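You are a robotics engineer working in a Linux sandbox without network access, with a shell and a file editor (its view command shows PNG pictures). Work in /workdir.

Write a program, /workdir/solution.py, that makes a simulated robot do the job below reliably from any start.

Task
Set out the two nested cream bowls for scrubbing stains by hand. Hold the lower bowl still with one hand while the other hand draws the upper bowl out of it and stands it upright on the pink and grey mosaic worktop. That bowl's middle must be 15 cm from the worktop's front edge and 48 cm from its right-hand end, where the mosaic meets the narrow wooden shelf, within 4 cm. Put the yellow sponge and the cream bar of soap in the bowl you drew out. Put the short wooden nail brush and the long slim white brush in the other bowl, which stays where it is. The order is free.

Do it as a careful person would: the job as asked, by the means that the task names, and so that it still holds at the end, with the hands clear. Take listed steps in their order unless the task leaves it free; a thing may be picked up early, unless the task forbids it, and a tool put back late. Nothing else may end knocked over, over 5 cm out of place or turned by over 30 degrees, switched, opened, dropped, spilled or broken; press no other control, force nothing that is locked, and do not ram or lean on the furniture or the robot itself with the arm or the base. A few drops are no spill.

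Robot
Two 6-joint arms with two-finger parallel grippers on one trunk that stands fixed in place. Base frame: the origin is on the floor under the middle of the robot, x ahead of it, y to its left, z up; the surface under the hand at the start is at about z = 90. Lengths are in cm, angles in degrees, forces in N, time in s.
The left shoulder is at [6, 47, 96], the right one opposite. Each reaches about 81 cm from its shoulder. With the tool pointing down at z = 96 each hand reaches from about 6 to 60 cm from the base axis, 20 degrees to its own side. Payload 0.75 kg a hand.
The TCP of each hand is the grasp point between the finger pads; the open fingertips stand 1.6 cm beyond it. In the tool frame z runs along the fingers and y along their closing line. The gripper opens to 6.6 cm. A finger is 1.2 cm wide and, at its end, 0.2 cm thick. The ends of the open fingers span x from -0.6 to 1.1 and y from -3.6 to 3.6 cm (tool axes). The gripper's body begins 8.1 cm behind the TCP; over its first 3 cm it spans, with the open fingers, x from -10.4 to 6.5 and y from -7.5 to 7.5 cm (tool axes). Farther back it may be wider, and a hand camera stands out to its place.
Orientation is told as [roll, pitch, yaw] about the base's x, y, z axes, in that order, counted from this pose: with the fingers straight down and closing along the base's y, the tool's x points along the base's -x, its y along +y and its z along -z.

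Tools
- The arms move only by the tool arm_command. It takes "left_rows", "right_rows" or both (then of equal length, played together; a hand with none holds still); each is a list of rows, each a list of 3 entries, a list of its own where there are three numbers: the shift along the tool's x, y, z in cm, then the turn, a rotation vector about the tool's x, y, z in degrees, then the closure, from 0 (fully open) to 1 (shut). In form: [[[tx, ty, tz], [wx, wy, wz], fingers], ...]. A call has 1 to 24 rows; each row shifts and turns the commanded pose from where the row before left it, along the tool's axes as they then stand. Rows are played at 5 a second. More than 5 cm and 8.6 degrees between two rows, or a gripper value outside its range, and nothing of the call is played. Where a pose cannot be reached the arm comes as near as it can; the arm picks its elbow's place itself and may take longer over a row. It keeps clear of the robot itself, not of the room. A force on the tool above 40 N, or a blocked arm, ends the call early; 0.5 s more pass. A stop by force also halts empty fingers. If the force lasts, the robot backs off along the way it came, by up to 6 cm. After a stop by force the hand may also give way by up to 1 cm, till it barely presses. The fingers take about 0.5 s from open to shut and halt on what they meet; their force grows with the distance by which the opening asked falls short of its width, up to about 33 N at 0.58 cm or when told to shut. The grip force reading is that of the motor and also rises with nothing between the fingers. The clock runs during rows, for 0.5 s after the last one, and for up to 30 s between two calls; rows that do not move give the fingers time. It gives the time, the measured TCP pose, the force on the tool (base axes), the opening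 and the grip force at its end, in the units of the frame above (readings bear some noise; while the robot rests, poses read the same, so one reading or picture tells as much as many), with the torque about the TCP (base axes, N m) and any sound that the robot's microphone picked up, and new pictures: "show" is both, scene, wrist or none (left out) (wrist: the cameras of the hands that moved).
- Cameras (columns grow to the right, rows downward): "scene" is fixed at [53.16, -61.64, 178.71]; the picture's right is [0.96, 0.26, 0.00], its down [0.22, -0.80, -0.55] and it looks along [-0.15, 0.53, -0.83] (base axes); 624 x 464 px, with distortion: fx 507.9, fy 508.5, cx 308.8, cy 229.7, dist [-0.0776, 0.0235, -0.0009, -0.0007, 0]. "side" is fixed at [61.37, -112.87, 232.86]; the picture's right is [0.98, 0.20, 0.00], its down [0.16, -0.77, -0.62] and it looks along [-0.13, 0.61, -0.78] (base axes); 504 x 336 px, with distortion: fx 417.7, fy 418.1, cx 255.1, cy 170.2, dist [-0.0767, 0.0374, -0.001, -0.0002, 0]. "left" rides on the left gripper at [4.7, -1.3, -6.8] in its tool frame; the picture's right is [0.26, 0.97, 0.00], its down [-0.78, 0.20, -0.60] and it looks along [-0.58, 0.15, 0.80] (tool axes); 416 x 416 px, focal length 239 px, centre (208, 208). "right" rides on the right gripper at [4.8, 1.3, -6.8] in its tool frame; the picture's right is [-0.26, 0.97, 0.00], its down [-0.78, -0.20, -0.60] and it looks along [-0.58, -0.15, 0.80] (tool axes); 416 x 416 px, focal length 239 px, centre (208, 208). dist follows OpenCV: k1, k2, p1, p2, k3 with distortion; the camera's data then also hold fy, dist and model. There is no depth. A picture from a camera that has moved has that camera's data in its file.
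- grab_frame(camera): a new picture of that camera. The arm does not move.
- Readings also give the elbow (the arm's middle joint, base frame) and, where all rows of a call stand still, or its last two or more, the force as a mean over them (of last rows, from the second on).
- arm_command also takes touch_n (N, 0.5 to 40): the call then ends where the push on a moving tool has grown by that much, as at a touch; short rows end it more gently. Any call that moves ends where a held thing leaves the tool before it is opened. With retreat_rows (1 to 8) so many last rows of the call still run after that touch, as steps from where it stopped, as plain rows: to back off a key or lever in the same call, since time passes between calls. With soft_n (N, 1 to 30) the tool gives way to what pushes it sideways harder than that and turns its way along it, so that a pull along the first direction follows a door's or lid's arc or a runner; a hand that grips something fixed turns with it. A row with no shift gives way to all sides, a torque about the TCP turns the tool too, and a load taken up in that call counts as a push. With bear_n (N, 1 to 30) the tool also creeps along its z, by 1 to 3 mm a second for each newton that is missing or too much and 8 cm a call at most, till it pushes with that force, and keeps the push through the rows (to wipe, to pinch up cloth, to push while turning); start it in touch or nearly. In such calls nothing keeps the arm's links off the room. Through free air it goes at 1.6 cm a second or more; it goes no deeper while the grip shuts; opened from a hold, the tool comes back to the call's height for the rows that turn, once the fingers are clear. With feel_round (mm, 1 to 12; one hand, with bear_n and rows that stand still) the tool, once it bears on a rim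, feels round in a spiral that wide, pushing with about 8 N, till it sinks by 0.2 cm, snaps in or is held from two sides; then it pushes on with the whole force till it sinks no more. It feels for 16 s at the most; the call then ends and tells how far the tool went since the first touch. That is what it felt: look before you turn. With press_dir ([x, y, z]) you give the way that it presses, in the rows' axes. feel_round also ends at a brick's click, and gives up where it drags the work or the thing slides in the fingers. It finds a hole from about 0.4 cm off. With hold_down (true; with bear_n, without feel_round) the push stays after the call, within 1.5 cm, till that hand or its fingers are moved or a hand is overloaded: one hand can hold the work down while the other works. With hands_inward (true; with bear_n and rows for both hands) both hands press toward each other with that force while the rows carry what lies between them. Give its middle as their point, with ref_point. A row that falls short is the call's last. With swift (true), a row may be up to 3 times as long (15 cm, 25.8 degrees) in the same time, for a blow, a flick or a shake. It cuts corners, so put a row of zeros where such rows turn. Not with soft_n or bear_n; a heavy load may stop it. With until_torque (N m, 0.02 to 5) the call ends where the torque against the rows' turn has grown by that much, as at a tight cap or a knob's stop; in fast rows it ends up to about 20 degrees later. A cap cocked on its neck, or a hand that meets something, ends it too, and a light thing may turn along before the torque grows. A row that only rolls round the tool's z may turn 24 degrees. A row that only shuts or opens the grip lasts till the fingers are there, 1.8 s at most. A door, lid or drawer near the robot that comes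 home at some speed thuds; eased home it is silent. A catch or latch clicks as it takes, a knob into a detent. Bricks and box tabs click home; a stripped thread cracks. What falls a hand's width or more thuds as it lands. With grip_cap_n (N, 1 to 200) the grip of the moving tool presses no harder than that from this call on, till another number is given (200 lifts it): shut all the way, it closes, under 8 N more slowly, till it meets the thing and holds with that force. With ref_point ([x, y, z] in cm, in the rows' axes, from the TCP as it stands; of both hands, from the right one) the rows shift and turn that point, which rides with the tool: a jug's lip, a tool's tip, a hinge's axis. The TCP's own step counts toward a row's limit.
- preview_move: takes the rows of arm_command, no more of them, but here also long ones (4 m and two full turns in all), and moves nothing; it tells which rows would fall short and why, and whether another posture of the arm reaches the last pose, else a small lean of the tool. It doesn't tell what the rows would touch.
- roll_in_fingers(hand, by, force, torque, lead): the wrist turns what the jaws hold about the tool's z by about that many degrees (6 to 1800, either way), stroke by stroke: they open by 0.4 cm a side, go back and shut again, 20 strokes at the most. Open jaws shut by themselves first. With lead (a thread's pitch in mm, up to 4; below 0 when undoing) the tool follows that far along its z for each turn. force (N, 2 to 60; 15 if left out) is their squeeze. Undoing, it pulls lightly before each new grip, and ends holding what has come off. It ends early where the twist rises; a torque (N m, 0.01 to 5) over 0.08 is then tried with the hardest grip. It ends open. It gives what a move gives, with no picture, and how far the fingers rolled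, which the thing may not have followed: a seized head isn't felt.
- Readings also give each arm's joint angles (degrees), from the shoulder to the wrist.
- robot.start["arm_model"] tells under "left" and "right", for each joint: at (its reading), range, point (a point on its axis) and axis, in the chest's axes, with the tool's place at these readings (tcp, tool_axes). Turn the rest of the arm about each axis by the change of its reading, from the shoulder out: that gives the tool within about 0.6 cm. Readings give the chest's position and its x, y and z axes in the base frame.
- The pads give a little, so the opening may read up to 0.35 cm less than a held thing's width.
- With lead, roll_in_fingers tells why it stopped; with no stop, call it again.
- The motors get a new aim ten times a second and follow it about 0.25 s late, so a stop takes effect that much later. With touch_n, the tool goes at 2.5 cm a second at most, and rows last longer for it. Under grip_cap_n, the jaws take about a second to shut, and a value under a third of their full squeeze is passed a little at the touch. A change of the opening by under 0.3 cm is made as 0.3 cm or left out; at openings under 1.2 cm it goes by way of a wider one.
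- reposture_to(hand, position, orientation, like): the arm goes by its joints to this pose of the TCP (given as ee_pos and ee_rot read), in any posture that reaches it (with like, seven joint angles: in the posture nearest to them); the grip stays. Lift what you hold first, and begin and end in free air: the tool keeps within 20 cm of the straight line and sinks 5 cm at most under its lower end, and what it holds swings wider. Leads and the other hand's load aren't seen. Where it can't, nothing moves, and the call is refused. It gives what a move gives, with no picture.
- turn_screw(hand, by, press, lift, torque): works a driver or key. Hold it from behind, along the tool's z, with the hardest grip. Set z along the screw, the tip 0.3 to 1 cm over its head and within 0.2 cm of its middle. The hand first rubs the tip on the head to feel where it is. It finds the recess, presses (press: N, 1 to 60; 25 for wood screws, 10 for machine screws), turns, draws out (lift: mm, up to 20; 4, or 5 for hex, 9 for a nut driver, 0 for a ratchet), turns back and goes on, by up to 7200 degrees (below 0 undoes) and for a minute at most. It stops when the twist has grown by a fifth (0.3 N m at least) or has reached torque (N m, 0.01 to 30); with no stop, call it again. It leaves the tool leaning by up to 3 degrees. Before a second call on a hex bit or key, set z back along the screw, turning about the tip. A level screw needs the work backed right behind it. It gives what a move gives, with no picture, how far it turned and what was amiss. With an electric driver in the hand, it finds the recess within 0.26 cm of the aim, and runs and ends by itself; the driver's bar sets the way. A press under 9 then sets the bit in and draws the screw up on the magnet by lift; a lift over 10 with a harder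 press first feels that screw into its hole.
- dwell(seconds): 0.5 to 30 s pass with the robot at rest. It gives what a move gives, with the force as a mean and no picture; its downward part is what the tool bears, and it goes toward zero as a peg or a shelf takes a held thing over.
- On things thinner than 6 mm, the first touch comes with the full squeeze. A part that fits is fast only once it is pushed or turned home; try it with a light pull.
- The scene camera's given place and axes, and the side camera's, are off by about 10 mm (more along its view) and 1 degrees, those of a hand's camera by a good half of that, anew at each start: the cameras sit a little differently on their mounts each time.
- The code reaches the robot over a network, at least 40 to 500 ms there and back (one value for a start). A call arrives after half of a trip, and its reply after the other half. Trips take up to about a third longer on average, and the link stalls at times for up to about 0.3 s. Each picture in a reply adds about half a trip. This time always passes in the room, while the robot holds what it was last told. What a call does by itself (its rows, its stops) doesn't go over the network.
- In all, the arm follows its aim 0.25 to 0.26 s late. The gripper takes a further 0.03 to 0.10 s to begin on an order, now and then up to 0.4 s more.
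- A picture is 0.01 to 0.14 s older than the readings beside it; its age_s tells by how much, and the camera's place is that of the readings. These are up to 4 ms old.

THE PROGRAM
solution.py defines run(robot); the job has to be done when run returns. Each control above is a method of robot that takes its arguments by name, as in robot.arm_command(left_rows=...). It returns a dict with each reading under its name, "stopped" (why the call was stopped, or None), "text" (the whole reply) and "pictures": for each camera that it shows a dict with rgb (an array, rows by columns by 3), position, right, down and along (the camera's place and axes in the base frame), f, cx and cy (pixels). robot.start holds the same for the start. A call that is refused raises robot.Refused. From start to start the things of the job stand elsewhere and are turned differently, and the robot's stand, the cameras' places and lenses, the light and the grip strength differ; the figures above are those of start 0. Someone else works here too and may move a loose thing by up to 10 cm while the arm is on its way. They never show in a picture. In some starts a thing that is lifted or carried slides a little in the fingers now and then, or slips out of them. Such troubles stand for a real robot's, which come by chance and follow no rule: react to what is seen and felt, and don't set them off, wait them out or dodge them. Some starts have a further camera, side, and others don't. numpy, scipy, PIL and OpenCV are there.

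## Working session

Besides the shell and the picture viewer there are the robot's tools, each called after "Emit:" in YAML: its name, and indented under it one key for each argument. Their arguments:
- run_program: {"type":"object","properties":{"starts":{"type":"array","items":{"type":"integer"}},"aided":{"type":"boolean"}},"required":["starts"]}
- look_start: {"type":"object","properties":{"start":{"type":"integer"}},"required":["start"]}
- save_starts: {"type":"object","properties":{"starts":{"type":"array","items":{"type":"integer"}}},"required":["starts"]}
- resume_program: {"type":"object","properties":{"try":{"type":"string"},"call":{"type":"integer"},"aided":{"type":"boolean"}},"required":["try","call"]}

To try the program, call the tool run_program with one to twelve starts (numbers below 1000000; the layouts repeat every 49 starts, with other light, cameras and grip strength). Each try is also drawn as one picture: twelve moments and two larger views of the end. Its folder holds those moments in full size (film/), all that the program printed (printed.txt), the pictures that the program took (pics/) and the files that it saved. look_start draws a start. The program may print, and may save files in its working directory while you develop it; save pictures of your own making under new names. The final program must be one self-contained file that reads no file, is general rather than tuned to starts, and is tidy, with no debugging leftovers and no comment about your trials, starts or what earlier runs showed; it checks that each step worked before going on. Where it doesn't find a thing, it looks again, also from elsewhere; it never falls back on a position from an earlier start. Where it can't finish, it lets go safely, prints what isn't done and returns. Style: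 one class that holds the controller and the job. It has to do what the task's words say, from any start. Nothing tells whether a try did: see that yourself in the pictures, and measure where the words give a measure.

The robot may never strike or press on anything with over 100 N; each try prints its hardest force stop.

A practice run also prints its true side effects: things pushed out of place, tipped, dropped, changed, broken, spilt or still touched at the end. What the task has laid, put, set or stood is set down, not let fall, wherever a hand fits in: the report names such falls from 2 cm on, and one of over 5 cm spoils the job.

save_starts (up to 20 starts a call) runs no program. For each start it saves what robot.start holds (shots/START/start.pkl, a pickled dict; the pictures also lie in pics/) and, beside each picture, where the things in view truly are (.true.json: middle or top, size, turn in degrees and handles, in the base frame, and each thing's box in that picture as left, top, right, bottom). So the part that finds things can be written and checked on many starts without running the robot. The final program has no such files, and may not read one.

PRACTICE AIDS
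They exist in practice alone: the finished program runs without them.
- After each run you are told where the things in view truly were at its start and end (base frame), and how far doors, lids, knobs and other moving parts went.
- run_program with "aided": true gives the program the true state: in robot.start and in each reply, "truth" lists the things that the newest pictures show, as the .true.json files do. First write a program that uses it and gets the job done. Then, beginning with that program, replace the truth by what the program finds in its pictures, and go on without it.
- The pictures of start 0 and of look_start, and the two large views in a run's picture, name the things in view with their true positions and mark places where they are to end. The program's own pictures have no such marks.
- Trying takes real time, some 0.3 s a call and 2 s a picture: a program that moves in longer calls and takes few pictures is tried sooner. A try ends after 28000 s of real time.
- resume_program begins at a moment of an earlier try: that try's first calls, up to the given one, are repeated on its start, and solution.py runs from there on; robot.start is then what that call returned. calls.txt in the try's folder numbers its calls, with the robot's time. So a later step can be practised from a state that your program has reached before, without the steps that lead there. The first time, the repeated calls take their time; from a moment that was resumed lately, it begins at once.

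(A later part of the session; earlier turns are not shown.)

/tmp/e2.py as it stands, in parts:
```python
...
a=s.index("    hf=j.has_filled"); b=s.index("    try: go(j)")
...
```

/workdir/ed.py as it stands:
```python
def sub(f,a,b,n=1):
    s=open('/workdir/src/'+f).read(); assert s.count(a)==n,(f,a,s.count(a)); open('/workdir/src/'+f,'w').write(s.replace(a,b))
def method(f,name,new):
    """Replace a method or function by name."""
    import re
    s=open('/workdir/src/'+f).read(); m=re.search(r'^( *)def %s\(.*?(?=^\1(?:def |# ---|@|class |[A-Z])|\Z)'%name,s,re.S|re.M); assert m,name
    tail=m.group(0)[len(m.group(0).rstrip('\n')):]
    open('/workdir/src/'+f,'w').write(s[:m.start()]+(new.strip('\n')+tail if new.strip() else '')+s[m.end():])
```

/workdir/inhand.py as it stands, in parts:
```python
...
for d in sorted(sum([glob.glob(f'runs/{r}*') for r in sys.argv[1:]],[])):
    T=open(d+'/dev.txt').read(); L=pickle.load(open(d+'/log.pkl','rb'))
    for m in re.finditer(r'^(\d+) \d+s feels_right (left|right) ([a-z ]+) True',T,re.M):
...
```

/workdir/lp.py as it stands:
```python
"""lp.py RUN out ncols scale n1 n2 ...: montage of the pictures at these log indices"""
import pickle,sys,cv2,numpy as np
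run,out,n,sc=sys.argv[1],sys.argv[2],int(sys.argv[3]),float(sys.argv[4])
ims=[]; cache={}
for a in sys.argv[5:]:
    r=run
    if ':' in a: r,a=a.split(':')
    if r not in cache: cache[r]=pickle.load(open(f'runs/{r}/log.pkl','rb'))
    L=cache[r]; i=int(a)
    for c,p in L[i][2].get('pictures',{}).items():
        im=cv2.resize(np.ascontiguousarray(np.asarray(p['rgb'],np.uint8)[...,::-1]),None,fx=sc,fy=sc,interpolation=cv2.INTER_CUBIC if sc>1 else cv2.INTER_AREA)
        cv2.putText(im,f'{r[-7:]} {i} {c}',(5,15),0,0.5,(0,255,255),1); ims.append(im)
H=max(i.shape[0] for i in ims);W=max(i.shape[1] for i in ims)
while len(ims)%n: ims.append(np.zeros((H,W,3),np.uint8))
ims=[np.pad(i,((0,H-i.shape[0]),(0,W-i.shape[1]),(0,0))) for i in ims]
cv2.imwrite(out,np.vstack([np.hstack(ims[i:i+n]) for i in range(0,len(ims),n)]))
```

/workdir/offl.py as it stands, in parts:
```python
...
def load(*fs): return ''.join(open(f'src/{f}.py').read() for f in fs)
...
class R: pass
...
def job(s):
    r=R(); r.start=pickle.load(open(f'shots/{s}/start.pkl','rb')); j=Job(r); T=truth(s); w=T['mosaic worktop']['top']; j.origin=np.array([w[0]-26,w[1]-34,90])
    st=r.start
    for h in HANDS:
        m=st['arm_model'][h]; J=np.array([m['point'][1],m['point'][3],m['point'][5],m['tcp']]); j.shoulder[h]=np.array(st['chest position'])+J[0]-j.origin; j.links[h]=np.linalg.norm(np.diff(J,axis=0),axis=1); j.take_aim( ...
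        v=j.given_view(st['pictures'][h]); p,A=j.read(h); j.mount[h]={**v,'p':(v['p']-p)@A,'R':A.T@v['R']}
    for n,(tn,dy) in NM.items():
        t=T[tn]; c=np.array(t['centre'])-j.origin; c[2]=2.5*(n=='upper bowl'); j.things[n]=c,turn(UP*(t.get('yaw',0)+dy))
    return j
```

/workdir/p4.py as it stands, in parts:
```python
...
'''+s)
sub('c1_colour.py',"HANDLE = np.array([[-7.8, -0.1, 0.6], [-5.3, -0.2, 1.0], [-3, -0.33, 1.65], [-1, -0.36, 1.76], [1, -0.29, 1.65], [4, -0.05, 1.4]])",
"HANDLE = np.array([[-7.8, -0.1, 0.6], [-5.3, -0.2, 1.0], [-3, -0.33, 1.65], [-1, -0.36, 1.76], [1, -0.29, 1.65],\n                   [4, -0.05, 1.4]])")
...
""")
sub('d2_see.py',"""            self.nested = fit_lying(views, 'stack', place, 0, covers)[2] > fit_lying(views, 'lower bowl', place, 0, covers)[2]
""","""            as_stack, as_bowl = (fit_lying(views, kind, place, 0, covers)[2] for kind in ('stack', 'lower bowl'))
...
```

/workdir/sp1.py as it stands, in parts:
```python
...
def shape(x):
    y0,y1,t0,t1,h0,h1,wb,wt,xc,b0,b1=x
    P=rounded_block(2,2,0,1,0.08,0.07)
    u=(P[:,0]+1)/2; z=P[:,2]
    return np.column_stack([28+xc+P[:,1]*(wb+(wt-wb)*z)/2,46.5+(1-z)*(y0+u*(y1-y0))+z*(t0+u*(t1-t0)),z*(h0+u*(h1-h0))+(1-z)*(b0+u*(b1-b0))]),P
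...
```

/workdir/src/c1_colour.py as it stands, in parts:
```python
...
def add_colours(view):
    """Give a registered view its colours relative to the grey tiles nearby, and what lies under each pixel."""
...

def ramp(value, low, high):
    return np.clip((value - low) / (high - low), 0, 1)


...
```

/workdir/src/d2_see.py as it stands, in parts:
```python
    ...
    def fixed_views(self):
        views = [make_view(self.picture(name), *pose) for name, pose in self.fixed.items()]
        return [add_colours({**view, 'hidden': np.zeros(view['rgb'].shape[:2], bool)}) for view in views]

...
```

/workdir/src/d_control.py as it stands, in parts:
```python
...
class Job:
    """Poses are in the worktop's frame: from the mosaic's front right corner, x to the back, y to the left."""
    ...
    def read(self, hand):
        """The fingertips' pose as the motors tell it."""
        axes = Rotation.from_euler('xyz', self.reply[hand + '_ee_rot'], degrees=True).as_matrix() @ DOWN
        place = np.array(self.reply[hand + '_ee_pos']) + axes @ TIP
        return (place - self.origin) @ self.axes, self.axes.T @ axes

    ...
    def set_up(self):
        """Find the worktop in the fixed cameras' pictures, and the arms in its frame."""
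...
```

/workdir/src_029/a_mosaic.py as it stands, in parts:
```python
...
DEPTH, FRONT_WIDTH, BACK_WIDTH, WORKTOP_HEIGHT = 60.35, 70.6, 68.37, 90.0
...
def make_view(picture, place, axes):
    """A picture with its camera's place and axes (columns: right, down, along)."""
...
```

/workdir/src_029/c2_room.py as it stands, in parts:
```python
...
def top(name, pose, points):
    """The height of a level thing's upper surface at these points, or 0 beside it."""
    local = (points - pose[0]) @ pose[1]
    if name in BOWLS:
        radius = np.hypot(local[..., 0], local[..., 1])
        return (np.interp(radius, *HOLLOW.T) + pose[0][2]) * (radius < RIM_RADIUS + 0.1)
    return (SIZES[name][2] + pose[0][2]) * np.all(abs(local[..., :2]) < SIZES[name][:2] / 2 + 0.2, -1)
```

```bash
cd /workdir && python - <<'E'
import glob,re,numpy as np
G={k:[] for k in('spong','soap','nail','white')}; Rl={k:[] for k in G}
for d in sorted(glob.glob('runs/02[4-689]_*')+glob.glob('runs/03*')):
    inb=set(); L=open(d+'/dev.txt').read().split('\n')
    for i,l in enumerate(L):
        m=re.match(r'\d+ \d+s note_arrival (\w+)',l)
        if m: inb.add(m.group(1)[:5])
        m=re.match(r' +s (spong|soap|nail|white) +(-?[\d.]+)',l)
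        if m:
            f=re.match(r' +f %s +n(\d+) ([\d.]+)'%m.group(1),L[i+1])
            (G if m.group(1) in inb else Rl)[m.group(1)].append((float(m.group(2)),float(f.group(2)) if f else -1,d[5:]))
for k in G:
    g=sorted(G[k]); r=[x for x in Rl[k] if x[1]>0]
    seen=set(); top=[]
    for x in g[::-1]:
        if x[2] not in seen: seen.add(x[2]); top.append(x)
    print(k,'in bowl',len(g),top[:6]); print('   real score',np.percentile([x[0] for x in r],[0,1,5,50]).round(2),'share',np.percentile([x[1] for x in r],[0,1,5,50]).round(2))
E
python lp.py 032_start159 v/a.png 4 0.8 222 224 225 226
```

```text
spong in bowl 196 [(0.0, -1, '032_start165'), (0.0, -1, '032_start163'), (0.0, -1, '032_start162'), (0.0, -1, '032_start159'), (0.0, -1, '032_start157'), (0.0, -1, '032_start156')]
   real score [0.42 0.75 1.03 1.52] share [0.72 0.75 0.8  0.9 ]
soap in bowl 256 [(1.17, 0.19, '032_start159'), (1.04, 0.28, '028_start109'), (0.29, -1, '028_start111'), (0.16, -1, '026_start100'), (0.13, -1, '025_start70'), (0.11, -1, '029_start102')]
   real score [0.55 0.74 1.04 1.52] share [0.17 0.46 0.6  0.77]
nail in bowl 133 [(0.06, -1, '032_start159'), (0.04, -1, '030_start125'), (0.04, -1, '026_start129'), (0.02, -1, '026_start98'), (0.02, -1, '025_start70'), (0.02, -1, '025_start61')]
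   real score [0.74 1.04 1.2  1.58] share [0.62 0.65 0.72 0.88]
white in bowl 65 [(0.52, 0.47, '032_start159'), (0.45, -1, '028_start109'), (0.37, -1, '029_start84'), (0.32, -1, '026_start98'), (0.29, -1, '030_start125'), (0.29, -1, '026_start125')]
   real score [0.39 0.43 0.53 0.8 ] share [0.33 0.48 0.57 0.7 ]
```

View /workdir/v/a.png

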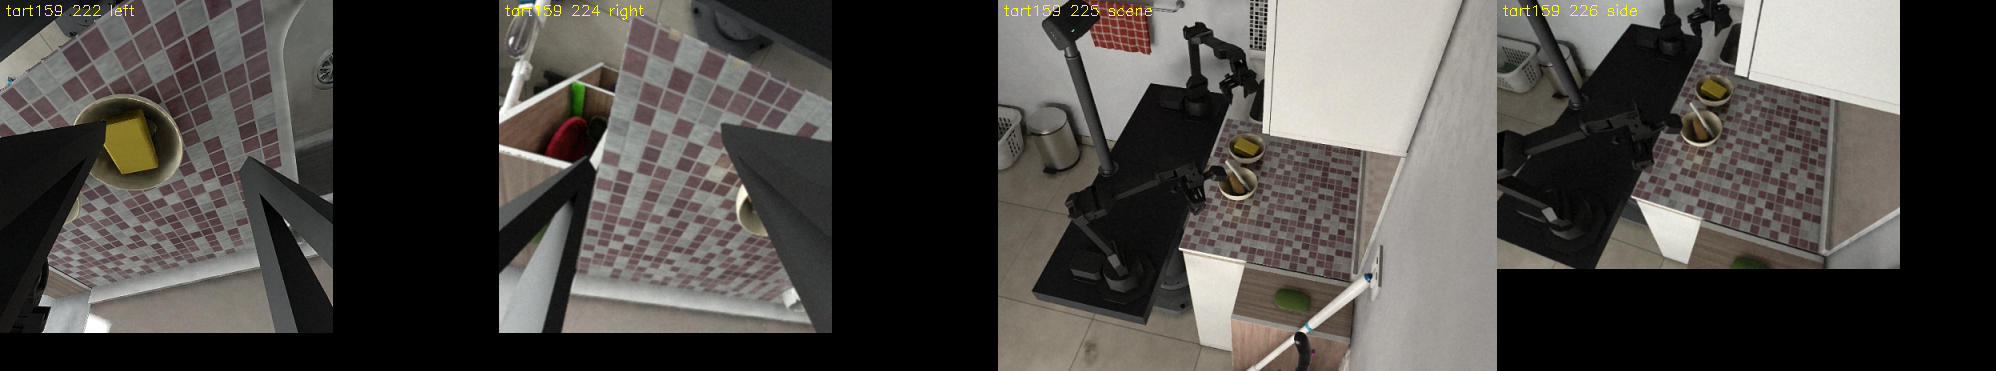

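```bash
cd /workdir && python - <<'E'
from ed import *
sub('c1_colour.py','''def ramp(value, low, high):''','''def hide_furniture(view):
    """Mark where something pale that is bigger than the bowls stands between a fixed camera and the worktop."""
    size = int(20 * view['f'][0] / np.linalg.norm(view['p'] - [DEPTH / 2, FRONT_WIDTH / 2, 0])) | 1
    pale = cv2.morphologyEx(np.uint8(view['colour'][..., 2] > 0), cv2.MORPH_CLOSE, np.ones((3, 3)))
    big = cv2.morphologyEx(pale, cv2.MORPH_OPEN, cv2.getStructuringElement(cv2.MORPH_ELLIPSE, (size, size)))
    return {**view, 'hidden': view['hidden'] | (cv2.dilate(big, np.ones((5, 5))) > 0)}


def ramp(value, low, high):''')
sub('d2_see.py','''        return [add_colours({**view, 'hidden': np.zeros(view['rgb'].shape[:2], bool)}) for view in views]''',
'''        return [hide_furniture(add_colours({**view, 'hidden': np.zeros(view['rgb'].shape[:2], bool)}))
                for view in views]''')
E
cat > occ2.py <<'E'
from offl import *
import glob
ims=[];t0=time.time()
runs=sorted(glob.glob('runs/02[4-9]_*')+glob.glob('runs/03*')); seen=set()
for d in runs:
    s=int(d.split('start')[1])
    if s in seen: continue
    seen.add(s); r=R(); r.start=pickle.load(open(d+'/log.pkl','rb'))[0][2]; j=Job(r); j.set_up()
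    for n,pose in j.fixed.items():
        v=make_view(r.start['pictures'][n],*pose); v=add_colours({**v,'hidden':np.zeros(v['rgb'].shape[:2],bool)}); w=hide_furniture(v)
        m=w['hidden']&~v['hidden']; share=(m&v['mosaic']).sum()/v['mosaic'].sum()
        im=np.ascontiguousarray(np.asarray(v['rgb'],np.uint8)[...,::-1]); im[m]=im[m]*[.4,1,.4]
        cs,_=cv2.findContours(np.uint8(v['mosaic']),cv2.RETR_EXTERNAL,cv2.CHAIN_APPROX_SIMPLE); cv2.drawContours(im,cs,-1,(0,0,255),1)
        x,y,ww,hh=cv2.boundingRect(np.uint8(v['mosaic'])); im=cv2.resize(im[max(y-15,0):y+hh+15,max(x-15,0):x+ww+15],(200,200),interpolation=cv2.INTER_AREA)
        cv2.putText(im,f'{s} {n} {share:.2f}',(3,12),0,.4,(0,255,255),1); ims.append((share,im))
pickle.dump(ims,open('data/occ2.pkl','wb'))
ims.sort(key=lambda x:-x[0]); print(len(ims),np.round([x[0] for x in ims[:50]],2).tolist(),time.time()-t0)
I=[x[1] for x in ims[:32]]; cv2.imwrite('v/a.png',np.vstack([np.hstack(I[i:i+8]) for i in range(0,32,8)]))
E
python occ2.py
```

```text
122 [0.21, 0.18, 0.18, 0.14, 0.11, 0.1, 0.1, 0.08, 0.08, 0.08, 0.07, 0.07, 0.06, 0.05, 0.05, 0.05, 0.04, 0.04, 0.03, 0.03, 0.03, 0.02, 0.02, 0.02, 0.01, 0.01, 0.01, 0.01, 0.01, 0.01, 0.01, 0.01, 0.01, 0.01, 0.01, 0.01, 0.01, 0.0, 0.0, 0.0, 0.0, 0.0, 0.0, 0.0, 0.0, 0.0, 0.0, 0.0, 0.0, 0.0] 79.26878952980042
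```

View /workdir/v/a.png

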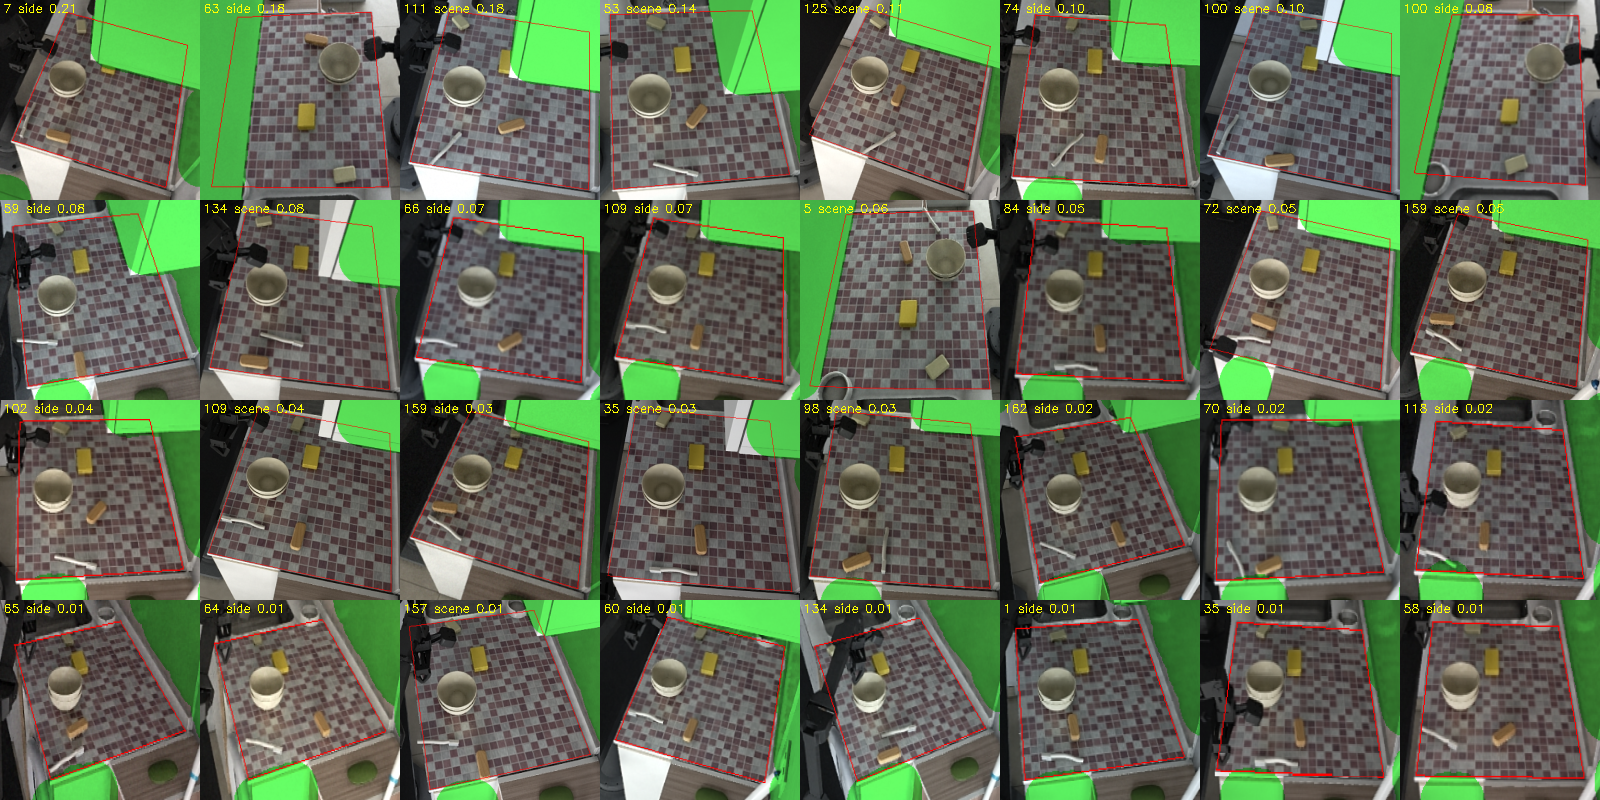

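```bash
cd /workdir && python - <<'E'
from ed import *
method('c1_colour.py','hide_furniture','''
def hide_furniture(view):
    """Mark where something pale that is bigger than the bowls stands between a fixed camera and the worktop."""
    gain = view['f'][0] / np.linalg.norm(view['p'] - [DEPTH / 2, FRONT_WIDTH / 2, 0])
    pale = cv2.morphologyEx(np.uint8(view['colour'][..., 2] > 0.3), cv2.MORPH_CLOSE, np.ones((5, 5)))
    core = distance_transform_edt(pale) > 10 * gain
    furniture = pale & (distance_transform_edt(~core) < 17 * gain) & core.any()
    return {**view, 'hidden': view['hidden'] | (cv2.dilate(furniture, np.ones((5, 5))) > 0)}
''')
E
python occ2.py
```

```text
122 [0.13, 0.11, 0.11, 0.09, 0.08, 0.07, 0.07, 0.06, 0.06, 0.06, 0.05, 0.05, 0.05, 0.05, 0.04, 0.04, 0.04, 0.04, 0.03, 0.03, 0.03, 0.03, 0.02, 0.02, 0.02, 0.02, 0.02, 0.02, 0.02, 0.01, 0.01, 0.01, 0.01, 0.01, 0.01, 0.01, 0.01, 0.01, 0.01, 0.01, 0.01, 0.01, 0.01, 0.01, 0.01, 0.0, 0.0, 0.0, 0.0, 0.0] 81.5781831741333
```

View /workdir/v/a.png

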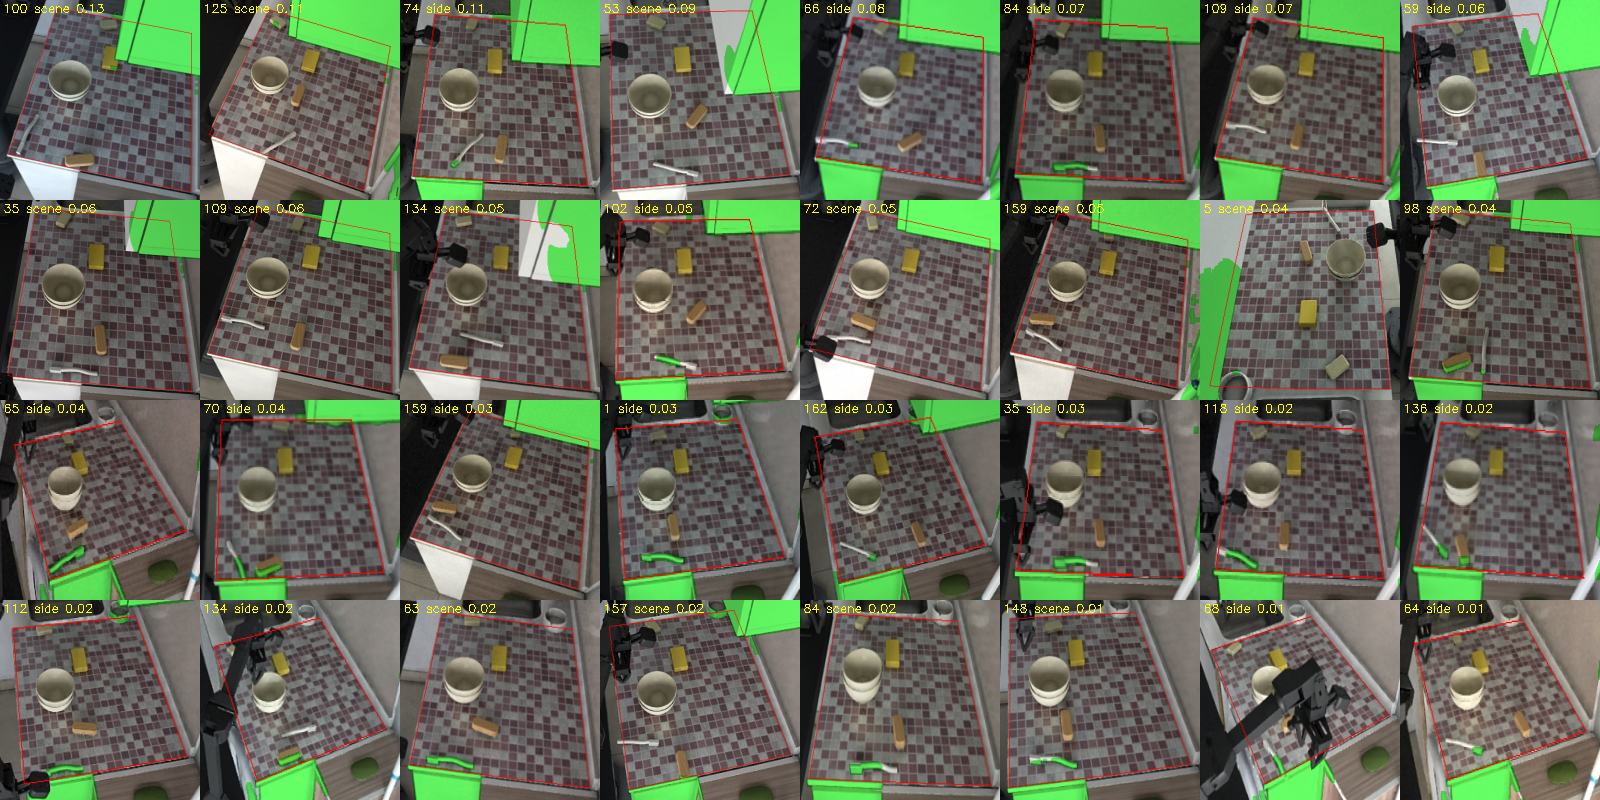

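```bash
cd /workdir && python - <<'E'
from ed import *
method('c1_colour.py','hide_furniture','''
def hide_furniture(view):
    """Mark where something pale that is bigger than the bowls stands between a fixed camera and the worktop."""
    gain = view['f'][0] / np.linalg.norm(view['p'] - [DEPTH / 2, FRONT_WIDTH / 2, 0])
    pale = cv2.morphologyEx(np.uint8(view['colour'][..., 2] > 0), cv2.MORPH_CLOSE, np.ones((int(1.3 * gain) | 1,) * 2))
    core = distance_transform_edt(pale) > 11 * gain
    furniture = core.any() & (distance_transform_edt(~core) < 11 * gain + 2)
    return {**view, 'hidden': view['hidden'] | furniture}
''')
E
python occ2.py
```

```text
122 [0.2, 0.18, 0.18, 0.14, 0.13, 0.12, 0.1, 0.1, 0.08, 0.08, 0.06, 0.06, 0.06, 0.06, 0.05, 0.05, 0.05, 0.04, 0.03, 0.03, 0.03, 0.02, 0.02, 0.01, 0.01, 0.01, 0.01, 0.01, 0.01, 0.01, 0.01, 0.01, 0.01, 0.0, 0.0, 0.0, 0.0, 0.0, 0.0, 0.0, 0.0, 0.0, 0.0, 0.0, 0.0, 0.0, 0.0, 0.0, 0.0, 0.0] 78.0582549571991
```

View /workdir/v/a.png

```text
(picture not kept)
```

```bash
cd /workdir && grep -n "def between" -A6 src/a_mosaic.py; cat plan5.py | head -30; grep -n "def hide_furniture" -A8 src/c1_colour.py; grep -n "hide_furniture" src/d2_see.py
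```

```text
90:def between(start, end, length):
91-    """The pose that lies this far from start on the straight way to end."""
92-    return start[0] + length * unit(end[0] - start[0]), start[1]
93-
94-
95-# ---------------------------------------------------------------- cameras
96-
from offl import *
from multiprocessing import Pool
def one(s):
    j=job(s); j.nested=False; j.things['upper bowl']=(j.choose_goal(),np.eye(3)); out=[s]
    f=j.facing('right',j.things['lower bowl'][0])
    for name,(hand,bowl) in list(ERRANDS.items())[2:]:
        g=j.choose_grasp(hand,name,j.spots_in(bowl,name))
        r=j.release(hand,name,g.grip,j.spots_in(bowl,name))
        A=r.spot[1]; yaw=np.degrees(np.arctan2(A[1,0],A[0,0]))
        mid=r.spot[0]+A[:,2]*SIZES[name][2]/2-j.things[bowl][0]
        rel=(yaw-f+180)%360-180
        if name=='nail brush': rel=(rel+90)%180-90
        out+=[g.cost,rel,mid[2]]; d=r.above[0]-r.pose[0]; load=placed(SKINS[name],r.spot); ex=[np.hypot(*mid[:2]),min(j.room(load+d*p,[name]) for p in np.arange(1.2/d[2],1,.03)),max(j.strain(hand,*p) for p in (r.pose,r.above,g.pose,g.above))]
        j.note_arrival(name,bowl,r.spot)
    return out+ex
if __name__=='__main__':
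    R=np.array(Pool(2).map(one,range(40))); np.save('data/plan5_%s.npy'%sys.argv[1],R)
    print('s  nail: cost yaw z   white: cost yaw z'); print(R[np.argsort(-R[:,6])][:int(sys.argv[2])]); print(np.percentile(R,[0,10,50,90,100],axis=0), R.mean(0))
127:def hide_furniture(view):
128-    """Mark where something pale that is bigger than the bowls stands between a fixed camera and the worktop."""
129-    gain = view['f'][0] / np.linalg.norm(view['p'] - [DEPTH / 2, FRONT_WIDTH / 2, 0])
130-    pale = cv2.morphologyEx(np.uint8(view['colour'][..., 2] > 0), cv2.MORPH_CLOSE, np.ones((int(1.3 * gain) | 1,) * 2))
131-    core = distance_transform_edt(pale) > 11 * gain
132-    furniture = core.any() & (distance_transform_edt(~core) < 11 * gain + 2)
133-    return {**view, 'hidden': view['hidden'] | furniture}
134-
135-
6:        return [hide_furniture(add_colours({**view, 'hidden': np.zeros(view['rgb'].shape[:2], bool)}))
```

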